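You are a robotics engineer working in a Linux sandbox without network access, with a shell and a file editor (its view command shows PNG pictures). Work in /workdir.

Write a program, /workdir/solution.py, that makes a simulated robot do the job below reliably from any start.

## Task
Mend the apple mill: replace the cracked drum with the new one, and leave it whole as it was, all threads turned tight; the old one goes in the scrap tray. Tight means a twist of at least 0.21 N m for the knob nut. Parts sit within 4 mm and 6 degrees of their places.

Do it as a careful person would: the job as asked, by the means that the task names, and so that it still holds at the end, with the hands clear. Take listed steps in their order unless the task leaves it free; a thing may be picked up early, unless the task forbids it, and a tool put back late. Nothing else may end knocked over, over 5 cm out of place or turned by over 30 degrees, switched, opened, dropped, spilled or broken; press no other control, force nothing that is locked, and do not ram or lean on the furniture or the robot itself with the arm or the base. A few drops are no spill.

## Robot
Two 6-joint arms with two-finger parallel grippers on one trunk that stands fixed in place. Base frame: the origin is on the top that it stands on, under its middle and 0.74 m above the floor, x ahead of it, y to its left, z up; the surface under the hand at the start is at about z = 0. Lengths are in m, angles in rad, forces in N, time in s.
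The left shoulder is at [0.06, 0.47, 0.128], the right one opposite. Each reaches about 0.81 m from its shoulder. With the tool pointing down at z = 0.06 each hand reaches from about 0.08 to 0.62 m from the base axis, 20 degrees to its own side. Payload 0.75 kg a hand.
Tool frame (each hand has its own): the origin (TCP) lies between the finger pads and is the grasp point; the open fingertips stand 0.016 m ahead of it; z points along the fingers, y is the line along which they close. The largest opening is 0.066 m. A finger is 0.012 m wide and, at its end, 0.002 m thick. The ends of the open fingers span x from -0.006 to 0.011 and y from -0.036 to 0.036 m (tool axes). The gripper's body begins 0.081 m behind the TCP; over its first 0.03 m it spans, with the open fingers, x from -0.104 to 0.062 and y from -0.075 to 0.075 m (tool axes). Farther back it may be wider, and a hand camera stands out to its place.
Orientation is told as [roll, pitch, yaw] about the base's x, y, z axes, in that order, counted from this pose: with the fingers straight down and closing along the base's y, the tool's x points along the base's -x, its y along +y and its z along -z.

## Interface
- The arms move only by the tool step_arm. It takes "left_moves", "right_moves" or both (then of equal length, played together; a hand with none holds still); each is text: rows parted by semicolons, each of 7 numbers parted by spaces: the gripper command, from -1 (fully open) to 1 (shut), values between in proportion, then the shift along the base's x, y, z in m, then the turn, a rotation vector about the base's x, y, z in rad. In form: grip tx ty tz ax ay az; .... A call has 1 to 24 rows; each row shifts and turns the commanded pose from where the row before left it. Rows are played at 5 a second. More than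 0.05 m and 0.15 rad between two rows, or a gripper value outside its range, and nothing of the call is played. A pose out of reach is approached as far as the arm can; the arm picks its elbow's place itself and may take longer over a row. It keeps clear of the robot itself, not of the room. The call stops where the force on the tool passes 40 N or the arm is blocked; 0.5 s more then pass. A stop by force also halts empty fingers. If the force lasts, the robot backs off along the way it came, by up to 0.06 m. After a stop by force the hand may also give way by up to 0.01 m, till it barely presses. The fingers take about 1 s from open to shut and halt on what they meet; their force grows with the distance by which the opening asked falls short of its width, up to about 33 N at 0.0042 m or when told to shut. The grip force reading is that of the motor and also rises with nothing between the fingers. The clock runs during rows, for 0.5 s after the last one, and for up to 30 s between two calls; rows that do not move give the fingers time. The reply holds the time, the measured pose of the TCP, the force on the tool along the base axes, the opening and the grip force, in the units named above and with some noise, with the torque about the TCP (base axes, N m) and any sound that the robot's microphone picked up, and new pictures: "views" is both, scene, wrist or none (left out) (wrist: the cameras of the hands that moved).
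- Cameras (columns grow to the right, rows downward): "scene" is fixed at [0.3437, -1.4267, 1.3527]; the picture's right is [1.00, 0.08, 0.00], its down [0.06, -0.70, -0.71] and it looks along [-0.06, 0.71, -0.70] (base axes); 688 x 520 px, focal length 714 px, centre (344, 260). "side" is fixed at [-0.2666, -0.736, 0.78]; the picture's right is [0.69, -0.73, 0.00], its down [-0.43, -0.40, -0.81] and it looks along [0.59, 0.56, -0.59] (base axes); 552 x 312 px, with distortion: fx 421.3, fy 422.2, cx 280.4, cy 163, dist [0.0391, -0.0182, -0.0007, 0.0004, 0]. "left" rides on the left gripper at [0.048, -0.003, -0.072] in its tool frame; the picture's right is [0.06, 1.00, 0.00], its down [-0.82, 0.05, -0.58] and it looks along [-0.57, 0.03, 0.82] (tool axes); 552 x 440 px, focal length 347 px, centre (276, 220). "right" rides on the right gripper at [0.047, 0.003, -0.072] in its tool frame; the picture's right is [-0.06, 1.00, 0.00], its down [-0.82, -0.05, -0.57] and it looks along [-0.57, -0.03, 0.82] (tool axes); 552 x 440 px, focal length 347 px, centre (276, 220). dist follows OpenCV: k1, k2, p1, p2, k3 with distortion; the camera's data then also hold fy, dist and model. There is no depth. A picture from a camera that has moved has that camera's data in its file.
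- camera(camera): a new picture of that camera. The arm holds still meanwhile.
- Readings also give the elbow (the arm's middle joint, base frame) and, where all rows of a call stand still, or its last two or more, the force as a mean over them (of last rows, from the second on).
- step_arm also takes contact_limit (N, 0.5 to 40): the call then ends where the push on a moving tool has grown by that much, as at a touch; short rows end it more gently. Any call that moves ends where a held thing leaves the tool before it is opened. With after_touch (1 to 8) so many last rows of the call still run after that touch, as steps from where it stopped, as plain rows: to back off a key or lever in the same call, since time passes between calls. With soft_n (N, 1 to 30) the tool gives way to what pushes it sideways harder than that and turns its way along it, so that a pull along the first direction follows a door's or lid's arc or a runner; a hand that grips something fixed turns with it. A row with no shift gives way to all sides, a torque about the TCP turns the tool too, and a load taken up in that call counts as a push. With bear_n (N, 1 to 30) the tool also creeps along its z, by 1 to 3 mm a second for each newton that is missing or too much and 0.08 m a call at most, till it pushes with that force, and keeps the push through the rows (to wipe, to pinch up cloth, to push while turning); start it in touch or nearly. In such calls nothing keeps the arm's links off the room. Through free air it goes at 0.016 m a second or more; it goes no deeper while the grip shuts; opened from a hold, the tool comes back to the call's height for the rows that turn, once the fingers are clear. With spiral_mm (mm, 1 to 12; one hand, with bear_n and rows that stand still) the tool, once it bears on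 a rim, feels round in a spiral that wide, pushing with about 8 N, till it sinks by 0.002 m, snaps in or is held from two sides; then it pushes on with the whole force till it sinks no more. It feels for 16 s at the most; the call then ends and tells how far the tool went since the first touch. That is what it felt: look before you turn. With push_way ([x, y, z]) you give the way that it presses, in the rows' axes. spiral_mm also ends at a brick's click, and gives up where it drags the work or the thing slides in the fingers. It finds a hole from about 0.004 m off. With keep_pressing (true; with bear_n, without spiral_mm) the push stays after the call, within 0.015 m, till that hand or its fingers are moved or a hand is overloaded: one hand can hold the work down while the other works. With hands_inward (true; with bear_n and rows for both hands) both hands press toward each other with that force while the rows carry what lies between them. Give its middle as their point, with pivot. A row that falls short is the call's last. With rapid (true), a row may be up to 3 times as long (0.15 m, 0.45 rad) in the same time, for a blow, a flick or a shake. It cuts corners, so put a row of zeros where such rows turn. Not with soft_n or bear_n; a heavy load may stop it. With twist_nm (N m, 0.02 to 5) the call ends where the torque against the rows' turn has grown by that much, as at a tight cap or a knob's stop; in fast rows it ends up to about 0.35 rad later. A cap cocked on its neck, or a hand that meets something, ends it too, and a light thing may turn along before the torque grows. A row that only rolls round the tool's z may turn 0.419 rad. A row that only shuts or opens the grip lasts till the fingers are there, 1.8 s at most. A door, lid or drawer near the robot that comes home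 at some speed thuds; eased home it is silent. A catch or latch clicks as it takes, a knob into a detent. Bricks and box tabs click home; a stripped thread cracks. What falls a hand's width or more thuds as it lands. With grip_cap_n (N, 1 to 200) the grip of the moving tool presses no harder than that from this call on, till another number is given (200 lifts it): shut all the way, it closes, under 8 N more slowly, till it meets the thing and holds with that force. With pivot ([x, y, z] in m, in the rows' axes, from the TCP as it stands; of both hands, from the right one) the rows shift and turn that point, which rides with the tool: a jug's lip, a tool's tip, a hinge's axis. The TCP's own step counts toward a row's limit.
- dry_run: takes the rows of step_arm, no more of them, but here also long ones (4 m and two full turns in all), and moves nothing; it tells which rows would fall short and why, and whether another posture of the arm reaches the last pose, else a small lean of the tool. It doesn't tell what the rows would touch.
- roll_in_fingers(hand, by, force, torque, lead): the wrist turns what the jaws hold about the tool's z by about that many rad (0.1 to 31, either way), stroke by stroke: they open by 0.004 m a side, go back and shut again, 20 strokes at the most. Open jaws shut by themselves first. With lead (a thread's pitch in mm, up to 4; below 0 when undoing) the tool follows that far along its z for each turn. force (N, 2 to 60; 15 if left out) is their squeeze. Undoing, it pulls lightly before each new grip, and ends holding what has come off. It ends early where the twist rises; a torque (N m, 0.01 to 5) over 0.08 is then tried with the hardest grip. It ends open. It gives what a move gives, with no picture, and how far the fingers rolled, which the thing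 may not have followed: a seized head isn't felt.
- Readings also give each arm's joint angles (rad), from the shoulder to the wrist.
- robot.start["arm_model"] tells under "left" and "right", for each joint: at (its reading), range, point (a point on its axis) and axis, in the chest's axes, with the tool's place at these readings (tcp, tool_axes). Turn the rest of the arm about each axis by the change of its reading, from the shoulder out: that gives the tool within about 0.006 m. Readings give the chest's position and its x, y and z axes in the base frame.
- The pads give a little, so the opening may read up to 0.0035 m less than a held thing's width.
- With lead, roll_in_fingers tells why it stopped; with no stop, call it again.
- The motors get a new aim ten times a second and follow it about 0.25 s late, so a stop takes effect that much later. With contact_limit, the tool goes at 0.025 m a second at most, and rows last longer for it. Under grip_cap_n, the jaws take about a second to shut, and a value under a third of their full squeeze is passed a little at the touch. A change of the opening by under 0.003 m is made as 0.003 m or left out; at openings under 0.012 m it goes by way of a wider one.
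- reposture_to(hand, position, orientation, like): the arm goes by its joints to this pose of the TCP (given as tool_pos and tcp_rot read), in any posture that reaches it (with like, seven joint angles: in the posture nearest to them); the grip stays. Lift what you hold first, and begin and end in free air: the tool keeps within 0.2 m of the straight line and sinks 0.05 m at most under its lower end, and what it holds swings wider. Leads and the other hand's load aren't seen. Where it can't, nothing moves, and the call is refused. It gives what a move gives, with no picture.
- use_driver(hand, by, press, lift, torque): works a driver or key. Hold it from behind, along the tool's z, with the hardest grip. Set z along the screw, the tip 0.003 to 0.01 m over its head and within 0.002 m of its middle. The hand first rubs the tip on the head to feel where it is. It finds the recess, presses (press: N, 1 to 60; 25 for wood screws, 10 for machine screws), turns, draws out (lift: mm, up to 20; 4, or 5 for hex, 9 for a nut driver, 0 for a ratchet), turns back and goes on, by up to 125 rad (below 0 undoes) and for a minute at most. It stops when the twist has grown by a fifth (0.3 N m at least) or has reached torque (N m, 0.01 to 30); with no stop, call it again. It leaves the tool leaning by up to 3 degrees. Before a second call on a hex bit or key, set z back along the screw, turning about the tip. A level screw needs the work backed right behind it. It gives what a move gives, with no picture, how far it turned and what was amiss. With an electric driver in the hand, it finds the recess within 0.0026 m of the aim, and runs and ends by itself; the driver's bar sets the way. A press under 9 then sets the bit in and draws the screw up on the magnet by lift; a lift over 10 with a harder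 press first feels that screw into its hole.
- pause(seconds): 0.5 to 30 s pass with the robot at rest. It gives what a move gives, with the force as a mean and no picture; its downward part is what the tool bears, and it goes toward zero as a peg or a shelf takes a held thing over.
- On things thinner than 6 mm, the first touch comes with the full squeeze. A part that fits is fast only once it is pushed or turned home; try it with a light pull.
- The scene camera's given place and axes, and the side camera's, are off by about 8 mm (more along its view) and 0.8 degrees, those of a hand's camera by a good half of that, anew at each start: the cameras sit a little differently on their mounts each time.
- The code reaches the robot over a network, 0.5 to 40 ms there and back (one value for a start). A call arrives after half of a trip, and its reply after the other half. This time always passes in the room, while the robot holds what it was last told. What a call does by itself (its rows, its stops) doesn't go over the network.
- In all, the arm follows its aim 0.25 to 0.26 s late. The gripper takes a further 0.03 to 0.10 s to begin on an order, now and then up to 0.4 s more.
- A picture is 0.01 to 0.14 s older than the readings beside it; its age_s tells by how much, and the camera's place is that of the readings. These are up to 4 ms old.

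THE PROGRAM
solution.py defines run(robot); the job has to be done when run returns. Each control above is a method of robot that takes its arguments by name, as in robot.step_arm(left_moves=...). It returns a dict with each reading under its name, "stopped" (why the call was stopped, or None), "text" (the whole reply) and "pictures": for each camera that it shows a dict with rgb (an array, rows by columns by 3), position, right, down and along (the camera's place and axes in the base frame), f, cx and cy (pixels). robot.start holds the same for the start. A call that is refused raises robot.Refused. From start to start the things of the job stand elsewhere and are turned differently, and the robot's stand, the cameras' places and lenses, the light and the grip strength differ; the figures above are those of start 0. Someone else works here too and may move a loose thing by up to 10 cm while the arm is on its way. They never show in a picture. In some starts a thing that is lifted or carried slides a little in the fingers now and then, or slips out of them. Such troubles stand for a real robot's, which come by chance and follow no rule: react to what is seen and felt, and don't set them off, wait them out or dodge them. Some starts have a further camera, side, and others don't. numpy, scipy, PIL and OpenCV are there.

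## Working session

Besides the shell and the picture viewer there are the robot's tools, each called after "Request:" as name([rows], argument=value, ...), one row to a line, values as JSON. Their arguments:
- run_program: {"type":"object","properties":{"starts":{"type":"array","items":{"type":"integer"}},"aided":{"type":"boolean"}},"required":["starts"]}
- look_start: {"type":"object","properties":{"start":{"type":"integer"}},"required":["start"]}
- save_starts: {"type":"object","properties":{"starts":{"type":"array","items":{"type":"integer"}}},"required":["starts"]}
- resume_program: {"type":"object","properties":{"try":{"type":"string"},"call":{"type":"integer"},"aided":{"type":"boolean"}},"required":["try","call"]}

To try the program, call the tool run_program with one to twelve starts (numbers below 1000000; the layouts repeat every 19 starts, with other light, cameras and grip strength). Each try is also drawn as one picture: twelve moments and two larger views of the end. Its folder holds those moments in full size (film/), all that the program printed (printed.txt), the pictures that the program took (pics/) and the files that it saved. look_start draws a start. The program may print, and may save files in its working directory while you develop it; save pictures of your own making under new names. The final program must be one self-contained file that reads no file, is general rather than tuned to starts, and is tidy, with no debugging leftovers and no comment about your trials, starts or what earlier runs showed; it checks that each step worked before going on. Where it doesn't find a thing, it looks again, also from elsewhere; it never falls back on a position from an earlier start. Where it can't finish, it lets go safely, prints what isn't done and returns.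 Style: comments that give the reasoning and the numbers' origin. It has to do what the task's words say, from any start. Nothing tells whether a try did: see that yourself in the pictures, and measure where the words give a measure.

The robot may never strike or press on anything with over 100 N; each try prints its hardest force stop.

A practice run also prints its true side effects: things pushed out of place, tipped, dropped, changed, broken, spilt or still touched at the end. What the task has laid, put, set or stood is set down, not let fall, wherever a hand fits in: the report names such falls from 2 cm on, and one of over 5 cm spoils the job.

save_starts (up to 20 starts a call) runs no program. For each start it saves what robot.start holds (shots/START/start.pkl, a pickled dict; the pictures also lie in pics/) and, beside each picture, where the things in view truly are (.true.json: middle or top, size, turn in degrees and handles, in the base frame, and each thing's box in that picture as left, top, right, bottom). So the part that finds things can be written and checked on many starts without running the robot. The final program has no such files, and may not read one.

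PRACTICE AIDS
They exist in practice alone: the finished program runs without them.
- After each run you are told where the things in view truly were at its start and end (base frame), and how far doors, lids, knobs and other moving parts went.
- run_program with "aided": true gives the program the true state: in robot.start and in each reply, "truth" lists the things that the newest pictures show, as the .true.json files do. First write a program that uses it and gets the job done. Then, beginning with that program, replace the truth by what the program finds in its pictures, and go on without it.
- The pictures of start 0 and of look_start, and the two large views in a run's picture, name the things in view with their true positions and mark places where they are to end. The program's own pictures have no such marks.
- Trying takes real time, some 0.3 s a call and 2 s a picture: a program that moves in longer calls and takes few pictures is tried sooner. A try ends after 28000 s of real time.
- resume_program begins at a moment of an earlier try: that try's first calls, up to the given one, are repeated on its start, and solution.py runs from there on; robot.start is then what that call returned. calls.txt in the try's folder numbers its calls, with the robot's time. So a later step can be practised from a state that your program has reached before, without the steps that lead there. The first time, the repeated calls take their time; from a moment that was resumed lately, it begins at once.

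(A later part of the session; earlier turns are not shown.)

```bash
cd /workdir && ls -la && wc -l src/*.py && cat mk.sh
```

```text
total 228
drwxr-xr-x  9 agent agent  4096 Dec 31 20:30 .
drwxr-xr-x 22 root  root   4096 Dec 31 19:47 ..
drwxr-xr-x  2 agent agent  4096 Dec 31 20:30 __pycache__
-rw-r--r--  1 agent agent  2938 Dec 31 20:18 ba0.py
-rw-r--r--  1 agent agent  2648 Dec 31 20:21 dev_arm.py
-rw-r--r--  1 agent agent  2592 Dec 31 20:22 dev_arm2.py
-rw-r--r--  1 agent agent   801 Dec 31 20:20 dev_cal.py
-rw-r--r--  1 agent agent  1698 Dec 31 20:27 dev_col.py
-rw-r--r--  1 agent agent  2986 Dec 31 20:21 dev_dims.py
-rw-r--r--  1 agent agent  3269 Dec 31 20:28 dev_finger.py
-rw-r--r--  1 agent agent  1312 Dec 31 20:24 dev_id.py
-rw-r--r--  1 agent agent   625 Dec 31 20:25 dev_id2.py
-rw-r--r--  1 agent agent  1916 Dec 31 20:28 dev_model.py
-rw-r--r--  1 agent agent  2823 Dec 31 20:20 dims0.pkl
-rw-r--r--  1 agent agent 89994 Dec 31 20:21 dims1.pkl
-rw-r--r--  1 agent agent   993 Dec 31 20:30 exp_fine.py
-rw-r--r--  1 agent agent  1641 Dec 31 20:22 exp_id.py
-rw-r--r--  1 agent agent   945 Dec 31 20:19 lib.py
-rwxr-xr-x  1 agent agent   114 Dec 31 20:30 mk.sh
-rw-r--r--  1 agent agent  1104 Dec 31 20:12 mont.py
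drwxr-xr-x  2 agent agent  4096 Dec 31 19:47 pics
drwxr-xr-x  8 agent agent  4096 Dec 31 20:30 runs
drwxr-xr-x 21 agent agent  4096 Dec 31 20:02 shots
-rw-r--r--  1 agent agent 32195 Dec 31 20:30 solution.py
drwxr-xr-x  2 agent agent  4096 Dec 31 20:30 src
drwxr-xr-x  3 agent agent  4096 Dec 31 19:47 start0
drwxr-xr-x  2 agent agent  4096 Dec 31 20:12 v
  166 src/a_geom.py
  249 src/b_see.py
   61 src/c_parts.py
  169 src/d_arm.py
  645 total
#!/bin/sh
# mk.sh [experiment.py] -> solution.py
cat src/*.py $@ > solution.py; python3 -m py_compile solution.py
```

```bash
cd /workdir && cat src/a_geom.py src/b_see.py
```

```text
import itertools
from dataclasses import dataclass

import cv2
import numpy as np
from scipy.optimize import least_squares
from scipy.spatial.transform import Rotation

# ------------------------------------------------------------------ poses
# Lengths are millimetres everywhere but in the calls to the robot.  A pose is a
# 4 x 4 matrix; a small change of pose is a shift and a turn about its own origin,
# both along the base axes.

DEG = np.pi / 180
X, Y, Z = np.eye(3)


def turn(vector):
    return cv2.Rodrigues(np.asarray(vector, float))[0]


def turn_of(matrix):
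    return Rotation.from_matrix(matrix).as_rotvec()


def pose(place=(0, 0, 0), rotation=None):
    result = np.eye(4)
    result[:3, 3] = place
    if rotation is not None:
        result[:3, :3] = rotation
    return result


def inv(t):
    return pose(-t[:3, :3].T @ t[:3, 3], t[:3, :3].T)


def apply(t, points):
    return np.asarray(points, float) @ t[:3, :3].T + t[:3, 3]


def shifted(t, shift):
    return pose(t[:3, 3] + shift, t[:3, :3])


def nudged(t, change):
    return pose(t[:3, 3] + change[:3], turn(change[3:]) @ t[:3, :3])


def change_to(new, old):
    return np.r_[new[:3, 3] - old[:3, 3], turn_of(new[:3, :3] @ old[:3, :3].T)]


def unit(v):
    return v / np.maximum(np.linalg.norm(v, axis=-1, keepdims=True), 1e-12)


def cross_matrix(v):
    return np.array([[0, -v[2], v[1]], [v[2], 0, -v[0]], [-v[1], v[0], 0]])


def lever(arm):
    """Maps a change of pose to the same change as seen at a point `arm` away."""
    result = np.eye(6)
    result[:3, 3:] = -cross_matrix(arm)
    return result


def spread(mm, degrees, axes=np.eye(3)):
    """Covariance of a pose from its deviations along and about the given axes."""
    both = np.kron(np.eye(2), axes)
    return both @ np.diag(np.r_[np.ones(3) * mm, np.ones(3) * degrees * DEG] ** 2) @ both.T


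def wrapped(angle, period=2 * np.pi):
    return (angle + period / 2) % period - period / 2


def yaw_of(t):
    return np.arctan2(t[1, 0] - t[0, 1], t[0, 0] + t[1, 1])


# ------------------------------------------------------------------ shapes

class Solid:
    """A convex body between two like polygons, less any convex holes."""

    def __init__(self, first, second, stuff=None, holes=()):
        self.stuff, self.holes = stuff, holes
        first, second = np.array(first, float), np.array(second, float)
        self.corners = np.vstack([first, second])
        n = len(first)
        i, j = np.arange(n), (np.arange(n) + 1) % n
        sides = np.cross(second[j] - first, second - first[j])
        ends = [np.cross(p - p.mean(0), p[j] - p.mean(0)).sum(0) for p in (first, second)]
        normals = unit(np.vstack([sides, *ends]))
        on_face = np.vstack([(first + first[j] + second + second[j]) / 4, first.mean(0), second.mean(0)])
        normals *= np.sign(((on_face - self.corners.mean(0)) * normals).sum(1))[:, None]
        self.planes = np.c_[normals, (normals * on_face).sum(1)]
        self.edges = np.stack([np.vstack([first, second, first[j]]), np.vstack([first[j], second[j], second[j]])], 1)
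        self.edge_faces = np.c_[np.r_[i, i, i], np.r_[np.full(n, n), np.full(n, n + 1), j]]


def slab(x, y, z):
    return [(x[0], y[0], z), (x[1], y[0], z), (x[1], y[1], z), (x[0], y[1], z)]


def both_ways(span):
    return span if isinstance(span, tuple) else (-span, span)


def box(x, y, z, stuff=None, holes=()):
    """Each span is (from, to), or one number for as much either way."""
    x, y, z = map(both_ways, (x, y, z))
    return Solid(slab(x, y, z[0]), slab(x, y, z[1]), stuff, holes)


def rod(axis, span, radius, stuff=None, holes=(), at=(0, 0, 0), facets=24):
    """A cylinder along a coordinate axis; with two radii, a cone."""
    angle = (np.arange(facets) + 0.5) * 2 * np.pi / facets
    circle = np.outer(np.cos(angle), np.roll(axis, 1)) + np.outer(np.sin(angle), np.roll(axis, 2))
    ends = [circle * r + axis * s + at for r, s in zip(np.ones(2) * radius, both_ways(span))]
    return Solid(*ends, stuff, holes)


class Shape:
    """A rigid part: its solids, packed for casting rays and listing edges."""

    def __init__(self, *solids):
        self.solids = solids
        holes = [(k, hole) for k, solid in enumerate(solids) for hole in solid.holes]
        every = list(solids) + [hole for _, hole in holes]
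        sizes = [len(s.planes) for s in every]
        self.starts = np.cumsum([0] + sizes[:-1])
        self.planes = np.vstack([s.planes for s in every])
        self.hole_in = [(k, len(solids) + i) for i, (k, _) in enumerate(holes)]
        self.stuff = np.array([s.stuff for s in solids])
        self.edges = np.vstack([s.edges for s in every])
        self.edge_faces = np.vstack([s.edge_faces + start for s, start in zip(every, self.starts)])
        self.of_hole = np.concatenate([np.full(len(s.edges), k >= len(solids)) for k, s in enumerate(every)])
        normals = self.planes[self.edge_faces, :3]
        self.sharp = (normals[:, 0] * normals[:, 1]).sum(1) < np.cos(32 * DEG)
        self.corners = np.vstack([s.corners for s in solids])
        self.middle = (self.corners.min(0) + self.corners.max(0)) / 2
        self.radius = np.linalg.norm(self.corners - self.middle, axis=1).max()

    def cast(self, origin, rays):
        """How far along each ray the part is met (inf if not), and its stuff there."""
        depth, stuff = np.full(len(rays), np.inf), np.zeros(len(rays), int)
        near = np.linalg.norm(np.cross(unit(rays), self.middle - origin), axis=1) < self.radius
        if not near.any():
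            return depth, stuff
        slope = (self.planes[:, :3] @ rays[near].T).astype(np.float32)
        slope[slope == 0] = 1e-9
        t = (self.planes[:, 3] - self.planes[:, :3] @ origin).astype(np.float32)[:, None] / slope
        ends = np.r_[self.starts[1:], len(t)]
        enter, leave = np.where(slope < 0, t, -np.inf), np.where(slope > 0, t, np.inf)
        enter = np.array([enter[a:b].max(0) for a, b in zip(self.starts, ends)])
        leave = np.array([leave[a:b].min(0) for a, b in zip(self.starts, ends)])
        for k, h in self.hole_in * 2:
            inside = (enter[h] < enter[k] + 0.02) & (leave[h] > enter[k]) & (leave[h] > enter[h])
            enter[k] = np.where(inside, leave[h], enter[k])
        n = len(self.solids)
        met = np.where((enter[:n] < leave[:n] - 0.02) & (enter[:n] > 0), enter[:n], np.inf)
        depth[near], stuff[near] = met.min(0), self.stuff[met.argmin(0)]
        return depth, stuff


# ------------------------------------------------------------------ seeing

OTHER, GREEN, RED, WOOD, OCHRE, STEEL, BLACK, RUST, BROWN = range(9)

# What each stuff looks like: the ranges of log(red / green), log(blue / green) and
# log brightness that hold nearly all its pixels, once the table's hue is TABLE_HUE.
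# OTHER is whatever lies behind the parts, which is mostly the table.
TABLE_HUE = np.array([0.07, -0.20])
LOOKS = np.array([
    [(-0.05, 0.16), (-0.36, 0.05), (4.3, 9.0)],   # OTHER
    [(-2.00, -0.05), (-0.70, 0.05), (0.0, 9.0)],  # GREEN
    [(0.50, 3.00), (-0.50, 0.15), (0.0, 9.0)],    # RED
    [(0.18, 0.52), (-0.85, -0.36), (3.3, 9.0)],   # WOOD
    [(0.17, 0.75), (-1.50, -0.48), (3.0, 9.0)],   # OCHRE
    [(-0.08, 0.28), (-0.48, 0.12), (3.6, 9.0)],   # STEEL
    [(-0.15, 0.22), (-0.32, 0.25), (0.0, 4.3)],   # BLACK
    [(0.10, 0.90), (-0.60, -0.05), (0.0, 4.6)],   # RUST
    [(0.08, 0.32), (-0.38, -0.04), (2.5, 5.1)],   # BROWN
], np.float32)
LOOK_SOFTNESS = np.array([0.05, 0.06, 0.2], np.float32)


class View:
    """A picture, free of distortion, with the pose its camera is believed to have."""

    def __init__(self, picture, camera=None, tint=(0, 0)):
        rgb = np.asarray(picture["rgb"], np.uint8)
        self.f, self.centre = picture["f"], np.array([picture["cx"], picture["cy"]]) - 0.5
        if picture.get("dist") is not None:
            def lens(fy):
                return np.array([[self.f, 0, self.centre[0]], [0, fy, self.centre[1]], [0, 0, 1]])
            rgb = cv2.undistort(rgb, lens(picture.get("fy", self.f)), np.array(picture["dist"]), None, lens(self.f))
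        self.rgb = rgb
        self.size = np.array(rgb.shape[1::-1])
        axes = np.array([picture["right"], picture["down"], picture["along"]]).T
        self.told = pose(np.array(picture["position"]) * 1000, Rotation.from_matrix(axes).as_matrix())
        self.camera = self.told if camera is None else camera
        # The square root evens out the grain between dark and bright areas.
        self.tone = cv2.GaussianBlur(np.sqrt(rgb.astype(np.float32) + 12), (0, 0), 0.7)
        red, green, blue = cv2.split(np.log(cv2.GaussianBlur(rgb.astype(np.float32), (0, 0), 0.9) + 12))
        self.colour = cv2.merge([red - green - float(tint[0]), blue - green - float(tint[1]), (red + green + blue) / 3])
        self.looks = np.array([self.likeness(ranges) for ranges in LOOKS])
        self.looks[OTHER] = np.maximum(self.looks[OTHER], 0.3)
        self.looks[GREEN] = np.maximum(self.looks[GREEN], 0.8 * (self.colour[..., 2] < 3.2))
        self.blind = np.zeros(rgb.shape[:2], bool)
        self.distance = None

    def likeness(self, ranges):
        outside = np.maximum(np.maximum(ranges[:, 0] - self.colour, self.colour - ranges[:, 1]), 0) / LOOK_SOFTNESS
        return np.exp(-0.5 * (outside ** 2).sum(2))

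    def project(self, points):
        local = apply(inv(self.camera), points)
        return self.f * local[..., :2] / np.maximum(local[..., 2:], 1) + self.centre, local[..., 2]

    def rays(self, pixels):
        flat = (np.asarray(pixels, float) - self.centre) / self.f
        return np.concatenate([flat, np.ones(flat.shape[:-1] + (1,))], -1) @ self.camera[:3, :3].T

    def on_level(self, pixels, height):
        rays = self.rays(pixels)
        return self.camera[:3, 3] + rays * (height - self.camera[2, 3]) / np.minimum(rays[..., 2:], -1e-3)

    def shows(self, pixels, margin=4):
        inside = ((pixels > margin) & (pixels < self.size - 1 - margin)).all(-1)
        column, row = np.moveaxis(np.clip(np.round(pixels), 0, self.size - 1).astype(int), -1, 0)
        return inside & ~self.blind[row, column]

    def edge_distance(self):
        """For eight headings, each pixel's distance from the nearest edge that runs so."""
        if self.distance is None:
            dx, dy = (cv2.Sobel(self.tone, cv2.CV_32F, *order) for order in ((1, 0), (0, 1)))
            edge = cv2.Canny((dx * 100).astype(np.int16), (dy * 100).astype(np.int16), 120, 220, L2gradient=True) > 0
            angle = np.arctan2(2 * (dx * dy).sum(2), (dx ** 2 - dy ** 2).sum(2)) / 2
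            self.distance = np.array([
                cv2.distanceTransform(np.uint8(~edge | self.blind | (abs(wrapped(angle - k * np.pi / 8, np.pi)) > 0.35)),
                                      cv2.DIST_L2, 3) for k in range(8)])
        return self.distance

    def parts(self, pixels, side, stuff):
        """How well the colours either side of the pixels fit two stuffs, in that order."""
        def like(at, kind):
            column, row = np.moveaxis(np.clip(at + 0.5, 0, self.size - 1).astype(int), -1, 0)
            return self.looks[kind, row, column]
        first, second = stuff[..., 0], stuff[..., 1]
        reverse = like(pixels - side, second) * like(pixels + side, first) * (first != second)
        return like(pixels - side, first) * like(pixels + side, second) * (1 - 0.6 * reverse)

    def cast(self, pixels, bodies):
        rays = self.rays(pixels)
        depth, stuff = np.full(len(rays), np.inf), np.full(len(rays), OTHER)
        for shape, where in bodies:
            d, s = shape.cast(apply(inv(where), self.camera[:3, 3]), rays @ where[:3, :3])
            stuff, depth = np.where(d < depth, s, stuff), np.minimum(d, depth)
        return depth, stuff


class Outline:
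    """Points on those edges of a part that a view should show."""

    def __init__(self, view, shape, where, others=(), gap=5.0):
        eye = apply(inv(where), view.camera[:3, 3])
        facing = (shape.planes[:, :3] @ eye > shape.planes[:, 3])[shape.edge_faces]
        ends, depth = view.project(apply(where, shape.edges))
        wanted = np.where(shape.of_hole, shape.sharp, (facing[:, 0] != facing[:, 1]) | (facing[:, 0] & shape.sharp))
        wanted &= depth.min(1) > 8
        length = np.minimum(np.linalg.norm(ends[:, 1] - ends[:, 0], axis=1), 900) * wanted
        marks = np.arange(gap / 2, length.sum(), gap)
        edge = np.searchsorted(np.cumsum(length), marks)
        part = 1 - (np.cumsum(length)[edge] - marks) / length[edge]
        points = shape.edges[edge, 0] + part[:, None] * (shape.edges[edge, 1] - shape.edges[edge, 0])
        pixels, depth = view.project(apply(where, points))
        normals = unit(ends[edge, 1] - ends[edge, 0])[:, ::-1] * (1, -1)
        keep = view.shows(pixels)
        edge, part, points, pixels, depth, normals = (a[keep] for a in (edge, part, points, pixels, depth, normals))
        # A ray to either side tells whether the edge is hidden, whether the surface
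        # really breaks there, and which two stuffs meet.
        beside = np.vstack([pixels - 0.8 * normals, pixels + 0.8 * normals])
        met, stuff = (a.reshape(2, -1) for a in view.cast(beside, [(shape, where), *others]))
        behind = (1 - depth / met) * view.f
        keep = (behind.min(0) > -5) & (np.abs(behind).min(0) < 5)
        keep &= (np.abs(behind.sum(0)) > 0.3) | (stuff[0] != stuff[1])
        self.edge, self.part, self.points, self.normals = edge[keep], part[keep], points[keep], normals[keep]
        self.pixels, self.stuff = pixels[keep], stuff[:, keep].T
        self.step = (behind.max(0) > 8)[keep]

    def motion(self, view, where):
        """Where the points show, and how they move there as the pose is nudged."""
        world = apply(where, self.points)
        pixels, depth = view.project(world)
        flat = (pixels - view.centre) / view.f
        axes = view.camera[:3, :3].T
        by_shift = (axes[:2] - flat[:, :, None] * axes[2]) * (view.f / np.maximum(depth, 1))[:, None, None]
        return pixels, np.concatenate([by_shift, np.cross((world - where[:3, 3])[:, None], by_shift)], 2)


def sample(image, pixels):
    pixels = pixels.astype(np.float32)
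    return cv2.remap(image, pixels[..., 0], pixels[..., 1], cv2.INTER_LINEAR, borderMode=cv2.BORDER_REPLICATE)


def edges_across(view, outline, reach):
    """The picture's edges across each outline point: their offsets (px) and weights."""
    offsets = np.arange(-reach - 1, reach + 1.1, 0.5)
    line = outline.pixels[:, None] + offsets[:, None] * outline.normals[:, None]
    along = (outline.normals[:, ::-1] * (1, -1))[:, None]
    tone = sum(sample(view.tone, line + k * along) for k in (-1.5, 0, 1.5)) / 3
    slope = np.linalg.norm(tone[:, 2:] - tone[:, :-2], axis=2)
    before, here, after = slope[:, :-2], slope[:, 1:-1], slope[:, 2:]
    peak = (here > before) & (here >= after) & view.shows(line[:, 2:-2], 1)
    offset = offsets[2:-2] + 0.25 * (after - before) / np.maximum(2 * here - before - after, 1e-6)
    fits = view.parts(line[:, 2:-2], 2.5 * outline.normals[:, None], outline.stuff[:, None])
    weight = peak * here ** 2 / (here ** 2 + 0.4 ** 2) * (0.08 + 0.92 * np.sqrt(fits))
    best = np.argsort(-weight, axis=1)[:, :4]
    return np.take_along_axis(offset, best, 1), np.take_along_axis(weight, best, 1)


@dataclass
class Sighting:
    """A part's pose as fitted to one view."""
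    pose: np.ndarray
    cov: np.ndarray        # what is left of the doubt about it
    weight: np.ndarray     # what the picture alone knows (inverse covariance) ...
    pull: np.ndarray       # ... and its gradient at that pose
    share: float           # of the outline that has a fitting edge
    count: float           # of such points


def rough_poses(view, shape, where, cov, others, number):
    """The best few of many poses drawn from the doubt about a part."""
    outline = Outline(view, shape, where, others, gap=4)
    if len(outline.points) < 12:
        return [where]
    pixels, motion = outline.motion(view, where)
    some = np.linspace(0, len(pixels) - 1, min(len(pixels), 220)).astype(int)
    pixels, motion, normals, stuff = pixels[some], motion[some], outline.normals[some], outline.stuff[some]
    doubt = np.sqrt(np.einsum("nij,jk,nik->n", motion, cov, motion).mean())
    if doubt < 2.5:
        return [where]
    heading = np.round(np.arctan2(normals[:, 1], normals[:, 0]) * 8 / np.pi).astype(int) % 8
    distance, root = view.edge_distance(), np.linalg.cholesky(cov + 1e-12 * np.eye(6))
    rng = np.random.default_rng(0)

    def score(draws, blur):
        at = pixels + (draws @ root.T @ motion.reshape(-1, 6).T).reshape(len(draws), -1, 2)
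        u, v = np.moveaxis(np.clip(np.round(at), 0, view.size - 1).astype(int), -1, 0)
        near = np.exp(-0.5 * (distance[heading, v, u] / blur) ** 2)
        fits = view.parts(at, (blur + 1.5) * normals, stuff)
        return ((near + 0.25) * (fits + 0.1)).mean(1) - 0.004 * (draws ** 2).sum(1)

    blur = float(np.clip(doubt / 6, 2, 5))
    draws = rng.normal(size=(int(np.clip(12 * doubt ** 2, 300, 4000)), 6))
    order, starts = np.argsort(-score(draws, blur)), []
    moves = (motion[::8].reshape(-1, 6) @ root)
    for draw in draws[order[:300]]:
        if len(starts) < 2 * number and all(np.sqrt(np.mean((moves @ (draw - s)) ** 2) * 2) > 2 * blur for s in starts):
            starts.append(draw)
    # Each is then improved by smaller draws that move the outline by some pixels.
    gram = moves.T @ moves * 2 / len(moves)
    found = []
    for draw in starts:
        for step in (blur, blur / 1.5, 1.5):
            local = np.linalg.cholesky(np.linalg.inv(gram / step ** 2 * 2 + 2 * np.eye(6)))
            tries = np.vstack([draw, draw + rng.normal(size=(120, 6)) @ local.T])
            scores = score(tries, max(step, 1.5))
            draw = tries[np.argsort(-scores)[:4]].mean(0)
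        found.append((scores.max(), draw))
    found.sort(key=lambda item: -item[0])
    return [nudged(where, root @ draw) for value, draw in found[:number] if value > found[0][0] - 0.12]


def refine(view, shape, where, prior, cov, others):
    """Pulls a part's outline onto the nearest fitting edges."""
    trust = np.linalg.inv(cov)
    seen = Sighting(where, cov, np.zeros((6, 6)), np.zeros(6), 0.0, 0.0)
    for reach in (7, 4, 3):
        outline = Outline(view, shape, where, others, gap=4)
        if len(outline.points) < 8:
            return seen
        across = np.einsum("ni,nij->nj", outline.normals, outline.motion(view, where)[1])
        offset, weight = edges_across(view, outline, reach)
        change, home = np.zeros(6), change_to(prior, where)
        for blur in np.geomspace(reach / 2.2, 0.7, 7):
            near = weight * np.exp(-0.5 * ((offset - (across @ change)[:, None]) / blur) ** 2)
            match = near.sum(1) / (near.sum(1) + 0.1)
            goal = (near * offset).sum(1) / (near.sum(1) + 1e-9)
            # Neighbouring points err alike, so each counts as a quarter.
            rows = across.T * match / (2 * blur) ** 2
            change = np.linalg.solve(rows @ across + trust, rows @ goal + trust @ home)
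        where = nudged(where, change)
    plain = np.where(outline.stuff[:, 0] != outline.stuff[:, 1], 1, np.where(outline.step, 0.5, 0.25))
    count = (np.minimum(near.max(1) * 1.5, 1) * plain).sum()
    return Sighting(where, np.linalg.inv(rows @ across + trust), rows @ across, rows @ (goal - across @ change),
                    count / plain.sum(), count)


def locate(view, shape, where, cov, others=(), tries=3):
    """Finds a part in a view, given about where it is and how sure that is."""
    cov = cov + spread(0.02, 0.01)
    trust = np.linalg.inv(cov)

    def merit(seen):
        off = change_to(seen.pose, where)
        return seen.share * seen.count / (seen.count + 15) - 0.004 * off @ trust @ off

    return max((refine(view, shape, start, where, cov, others)
                for start in rough_poses(view, shape, where, cov, others, tries)), key=merit)
```

```bash
cd /workdir && cat src/c_parts.py src/d_arm.py lib.py mont.py
```

```text
# ------------------------------------------------------------------ the things
# All poses are in the mill's frame: its origin is on the table under the hopper's
# middle, z is up, and the handwheel is on the -y side.  The sizes were measured by
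# fitting these shapes to close pictures; they are good to about 0.3 mm.

AXLE_Z = 90.0
STUDS = (np.array([36.0, 58.0, 0.0]), np.array([-36.0, -58.0, 0.0]))


def frame_shape():
    solids = [box(75, 75, (0, 6), GREEN)]
    for y in ((-65, -51), (51, 65)):
        solids.append(box(52.3, y, (6, AXLE_Z), GREEN, [box(6.6, y, (83.7, AXLE_Z))]))
    for x in ((-52.3, -48.5), (48.5, 52.3)):
        solids.append(box(x, 51, (47.5, 77), GREEN))
    for x, y in itertools.product((-65, 65), (-64, 64)):
        solids.append(rod(Z, (6, 9), 3.4, STEEL, at=(x, y, 0), facets=12))
    solids += [rod(Z, (AXLE_Z, 142), 4, STEEL, at=stud, facets=12) for stud in STUDS]
    return Shape(*solids)


def drum_shape(body, metal):
    """About its axle's middle between the bearings; the square end is at -y."""
    return Shape(rod(Y, 47, 21, body), rod(Y, (-81, 68.5), 6, metal), box(4, (-103, -81), 4, metal))


def hopper_shape():
    """About the middle of its underside."""
    inside = Solid(slab((-26, 26), (-40, 40), 8), slab((-66, 66), (-40, 40), 56))
    return Shape(box(52, 68, (0, 8), WOOD, [box(26, 40, (0, 8))]),
                 Solid(slab((-32, 32), (-45.7, 45.7), 8), slab((-72, 72), (-45.7, 45.7), 56), WOOD, [inside]))


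def wheel_shape():
    """About the middle of its hub; the crank handle hangs at the bottom."""
    return Shape(rod(Y, 5.7, 49.9, RED, [rod(Y, 5.7, 40.1, facets=32)], facets=32),
                 box(11, 9.8, 11, RED, [box(4.4, 9.8, 4.4)]),
                 box((-41, -11), 2.8, 4, RED), box((11, 41), 2.8, 4, RED),
                 box(4, 2.8, (-41, -11), RED), box(4, 2.8, (11, 41), RED),
                 rod(Y, (-25, -5.7), (7.8, 5.5), WOOD, at=(0, 0, -45), facets=16),
                 rod(Y, (-36, -25), (6.5, 7.8), WOOD, at=(0, 0, -45), facets=16))


FRAME = frame_shape()
HOPPER = hopper_shape()
WHEEL = wheel_shape()
CAP = Shape(box(52, 7, (0, 28), OCHRE, [box(6.8, 7, (0, 6.6))]))
RING = Shape(rod(Y, 6, 12, OCHRE, [rod(Y, 6, 7)]))
NUT = Shape(rod(Z, (0, 62.4), 8, STEEL), rod(Z, (62.4, 80), 15.4, BLACK))
OLD_DRUM, NEW_DRUM = drum_shape(RUST, RUST), drum_shape(WOOD, STEEL)


def fingers(opening, back=-24.0):
    """The two fingers in the tool's frame, from their tips to `back`."""
    share = (15.8 - back) / 39.2
    x = (-1.4 - 13.7 * share, 8.6 + 7.8 * share)
    sides = ((opening / 2 + 0.15, opening / 2 + 1.65), (opening / 2 + 0.15 + 3.7 * share, opening / 2 + 1.65 + 17.1 * share))
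    return Shape(*(Solid(slab((-1.4, 8.6), np.multiply(sides[0], s), 15.8), slab(x, np.multiply(sides[1], s), back), BLACK)
                   for s in (-1, 1)))


# ------------------------------------------------------------------ the arms

DOWN = np.diag([-1.0, 1.0, -1.0])   # the tool's axes with the fingers straight down
UPPER_ARM, ELBOW_OFFSET, FOREARM, WRIST = 300.0, 59.55, 300.0, 199.7   # from the arm model
FULL_REACH = np.hypot(UPPER_ARM, ELBOW_OFFSET) + FOREARM
JOINT_LIMITS = np.array([(-3.0, 3.0), (-1.75, 1.18), (0.2, 3.05), (-3.0, 3.0), (0.2, 2.15), (-3.0, 3.0)])
# How far each joint's aim must lead before friction lets it move (rad).
DEAD_BAND = np.array([2.5, 10.0, 6.0, 2.8, 4.0, 2.8]) / 1000
WIDEST = 66.0


class Trouble(Exception):
    """A step that did not work."""


class Arm:
    """One arm.  Its readings are off by degrees, so it learns its own errors from what
    its camera sees, and is always told where the tool is truly to go."""

    def __init__(self, robot, name):
        self.robot, self.name = robot, name
        self.side = 1 if name == "left" else -1
        model = robot.start["arm_model"][name]
        self.shoulder = (np.array(model["point"][1]) + robot.start["chest position"]) * 1000
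        self.grip, self.held, self.tint = -1.0, None, np.zeros(2)
        self.q = np.zeros(6)
        self.read(robot.start)
        self.aim = self.told
        self.mount = inv(self.told) @ View(robot.start["pictures"][name]).told
        self.base, self.offsets, self.local = np.eye(4), np.zeros(6), np.eye(4)

    # -- kinematics

    def forward(self, q):
        """The tool's pose in the robot's own reckoning."""
        about_z = -self.side * Z
        upper = turn(about_z * q[0]) @ turn(Y * q[1])
        fore = upper @ turn(Y * q[2])
        hand = fore @ turn(about_z * q[3]) @ turn(Y * q[4]) @ turn(about_z * q[5])
        return pose(self.shoulder + upper @ (ELBOW_OFFSET, 0, UPPER_ARM) + fore[:, 2] * FOREARM + hand[:, 2] * WRIST, hand)

    def inverse(self, tool, roll_near=0.0):
        """Elbow-up joint angles for a pose; past full reach the arm is just stretched."""
        wrist = tool[:3, 3] - WRIST * tool[:3, 2] - self.shoulder
        upper, span = np.hypot(UPPER_ARM, ELBOW_OFFSET), np.linalg.norm(wrist)
        bend = np.arccos(np.clip((span ** 2 - upper ** 2 - FOREARM ** 2) / (2 * upper * FOREARM), -1, 1))
        kink, heading = np.arctan2(ELBOW_OFFSET, UPPER_ARM), np.arctan2(wrist[1], wrist[0])
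        lift = np.arccos(wrist[2] / span) - np.arctan2(FOREARM * np.sin(bend), upper + FOREARM * np.cos(bend)) - kink
        hand = (turn(Z * heading) @ turn(Y * (lift + bend + kink))).T @ tool[:3, :3]
        roll = -self.side * np.arctan2(hand[2, 1], -hand[2, 0])
        return np.array([-self.side * heading, lift, bend + kink, -self.side * np.arctan2(hand[1, 2], hand[0, 2]),
                         np.arccos(np.clip(hand[2, 2], -1, 1)), roll_near + wrapped(roll - roll_near)])

    def tool_at(self, q):
        return self.local @ self.base @ self.forward(q + self.offsets)

    def joints_for(self, tool, roll_near=0.0):
        return self.inverse(inv(self.local @ self.base) @ tool, roll_near) - self.offsets

    def stretch(self, tool):
        """The distance from the shoulder to the wrist for a pose of the tool."""
        return np.linalg.norm(apply(tool, -WRIST * Z) - apply(self.local @ self.base, self.shoulder))

    @staticmethod
    def allowed(q):
        return bool(((q > JOINT_LIMITS[:, 0]) & (q < JOINT_LIMITS[:, 1])).all())

    @property
    def tool(self):
        return self.tool_at(self.q)

    # -- moving

    def read(self, reply):
        def get(key):
            return np.array(reply[f"{self.name}_{key}"])
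        self.told = pose(get("tool_pos") * 1000, Rotation.from_euler("xyz", get("tcp_rot")).as_matrix() @ DOWN)
        # The tool's pose is read more finely than the joints are.
        self.q = self.inverse(self.told, get("joint angles")[-1])
        self.opening, self.squeeze = float(get("opening")) * 1000, float(get("finger_force"))
        self.force, self.torque = get("ft_force"), get("wrist_torque")

    def call(self, method, **arguments):
        try:
            reply = getattr(self.robot, method)(**arguments)
        except self.robot.Refused as refusal:
            raise Trouble(f"{method} was refused: {refusal}") from None
        self.read(reply)
        return reply

    def play(self, aims, **options):
        """Sends a row for each of the aims; returns why it was stopped, if it was."""
        for first in range(0, len(aims), 24):
            rows = []
            for aim in aims[first:first + 24]:
                change = change_to(aim, self.aim)
                rows.append(" ".join(f"{v:.6f}" for v in (self.grip, *change[:3] / 1000, *change[3:])))
                self.aim = aim
            self.reply = self.call("step_arm", **{f"{self.name}_moves": "; ".join(rows)}, **options)
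            if self.reply["stopped"]:
                self.aim = self.told
                return self.reply["stopped"]
        return None

    def lead(self):
        """How far each joint's aim is ahead of it."""
        return self.inverse(self.aim, self.q[5]) - self.q

    def follow(self, path, speed, free=True, **options):
        """Runs through joint angles at `speed` mm a row, each joint's aim leading it by
        its dead band, so that the tool keeps to the path."""
        path = np.array([self.q, *path])
        tools = [self.forward(q) for q in path]
        steps = [change_to(b, a) for a, b in zip(tools, tools[1:])]
        travel = np.cumsum([0] + [max(np.linalg.norm(s[:3]), 230 * np.linalg.norm(s[3:]), 1e-6) for s in steps])
        # Fast moves begin and end gently.
        rows = int(np.ceil(travel[-1] / speed)) + (3 if speed > 8 else 0)
        pace = np.minimum(np.minimum(np.arange(rows) + 1, rows - np.arange(rows)), 3 if speed > 8 else 1)
        marks = np.cumsum(pace) / pace.sum() * travel[-1]
        angles = np.array([np.interp(marks, travel, joint) for joint in path.T]).T
        lead, aims = self.lead(), []
        for before, q in zip([self.q, *angles], angles):
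            lead = np.clip(lead + 4 * (q - before), -DEAD_BAND, DEAD_BAND)
            aims.append(self.forward(q + lead))
        stopped = self.play(aims, **options)
        if free and not stopped:
            # In free air a lead beyond the dead band is only sag: count from there.
            self.aim = self.forward(self.q + np.clip(self.lead(), -DEAD_BAND, DEAD_BAND))
        return stopped

    def line(self, goal, start=None, roll_near=None):
        """Joint angles along the straight way between two poses of the tool."""
        start = self.tool if start is None else start
        change, path = change_to(goal, start), []
        roll = self.q[5] if roll_near is None else roll_near
        for share in np.linspace(0, 1, 2 + int(max(np.linalg.norm(change[:3]) / 6, np.linalg.norm(change[3:]) / 0.05)))[1:]:
            path.append(self.joints_for(nudged(start, change * share), roll))
            roll = path[-1][5]
        return path

    def slide(self, goal, speed=6.0, free=True, **options):
        return self.follow(self.line(goal), speed, free, **options)

    def miss(self, goal, point=(0, 0, 16)):
        """How far a point of the tool (mm) and its axes (degrees) are from a goal."""
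        tool = self.tool
        return (np.linalg.norm(apply(goal, point) - apply(tool, point)),
                np.linalg.norm(change_to(goal, tool)[3:]) / DEG)

    def settle(self, goal, within=0.4, point=(0, 0, 16), tries=10):
        """Creeps onto a nearby pose in free air."""
        wanted = self.joints_for(goal, self.q[5])
        for _ in range(tries):
            off, askew = self.miss(goal, point)
            if off < within and askew < max(0.4, within / 2):
                return True
            error, lead = wanted - self.q, self.lead()
            # A joint that has to turn back first takes up most of its dead band.
            way = np.sign(error) * (abs(error) > 0.0005)
            take_up = way * np.maximum(0.6 * DEAD_BAND - way * lead, 0)
            self.play([self.forward(self.q + lead + take_up + 0.8 * error)])
            self.aim = self.forward(self.q + np.clip(self.lead(), -DEAD_BAND, DEAD_BAND))
        return False

    def open_to(self, opening):
        self.grip = float(np.clip(1 - 2 * opening / WIDEST, -1, 1))
        return self.play([self.aim])
import glob,os
_d=os.path.dirname(os.path.abspath(__file__))
for _f in sorted(glob.glob(_d+'/src/*.py')): exec(compile(open(_f).read(),_f,'exec'))
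np.set_printoptions(precision=2,suppress=True,linewidth=200)
import json,pickle,time
from PIL import Image
def loadpic(path):
    c=json.load(open(path+'.json')); c['rgb']=np.array(Image.open(path+'.png').convert('RGB')); return c
def overlay(view,outs,scale=2,crop=None,gamma=0.7):
    im=(255*(view.rgb/255.)**gamma).astype(np.uint8); im=cv2.resize(im,None,fx=scale,fy=scale,interpolation=cv2.INTER_CUBIC)
    cols=[(0,255,255),(255,0,255),(0,255,0),(60,60,255),(255,255,255)]
    for k,o in enumerate(outs):
        px=o if isinstance(o,np.ndarray) else o.pixels
        for p in px:
            q=(p+.5)*scale-.5; cv2.circle(im,(int(q[0]*8),int(q[1]*8)),8,cols[k%5],-1,cv2.LINE_AA,3)
    if crop: im=im[int(crop[1]*scale):int(crop[3]*scale),int(crop[0]*scale):int(crop[2]*scale)]
    return im
import sys,glob
from PIL import Image, ImageDraw
def mont(files,out,cols=3,scale=1.0,crop=None,gamma=1.0):
    ims=[]
    for f in files:
        im=Image.open(f).convert('RGB') if isinstance(f,str) else Image.fromarray(f)
        if crop: im=im.crop(crop)
        if gamma!=1: im=im.point(lambda v:int(255*(v/255)**gamma))
        im=im.resize((int(im.width*scale),int(im.height*scale)),Image.LANCZOS)
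        if isinstance(f,str): ImageDraw.Draw(im).text((3,3),f.split('/')[-1],fill=(0,255,255))
        ims.append(im)
    w=max(i.width for i in ims);h=max(i.height for i in ims)
    cols=min(cols,len(ims))
    W=Image.new('RGB',(cols*w,((len(ims)+cols-1)//cols)*h))
    for k,i in enumerate(ims): W.paste(i,((k%cols)*w,(k//cols)*h))
    W.save(out)
if __name__=='__main__':
    # mont.py run out cols scale n1 n2 ...
    run=glob.glob(f'runs/{sys.argv[1]}*')[0]
    fs=[]
    for n in sys.argv[5:]: fs+=sorted(glob.glob(f'{run}/pics/{int(n):03d}_*.png')) if n.isdigit() else sorted(glob.glob(f'{run}/pics/{n}*.png'))
    mont(fs,f'v/{sys.argv[2]}.png',int(sys.argv[3]),float(sys.argv[4]),gamma=0.75)
```

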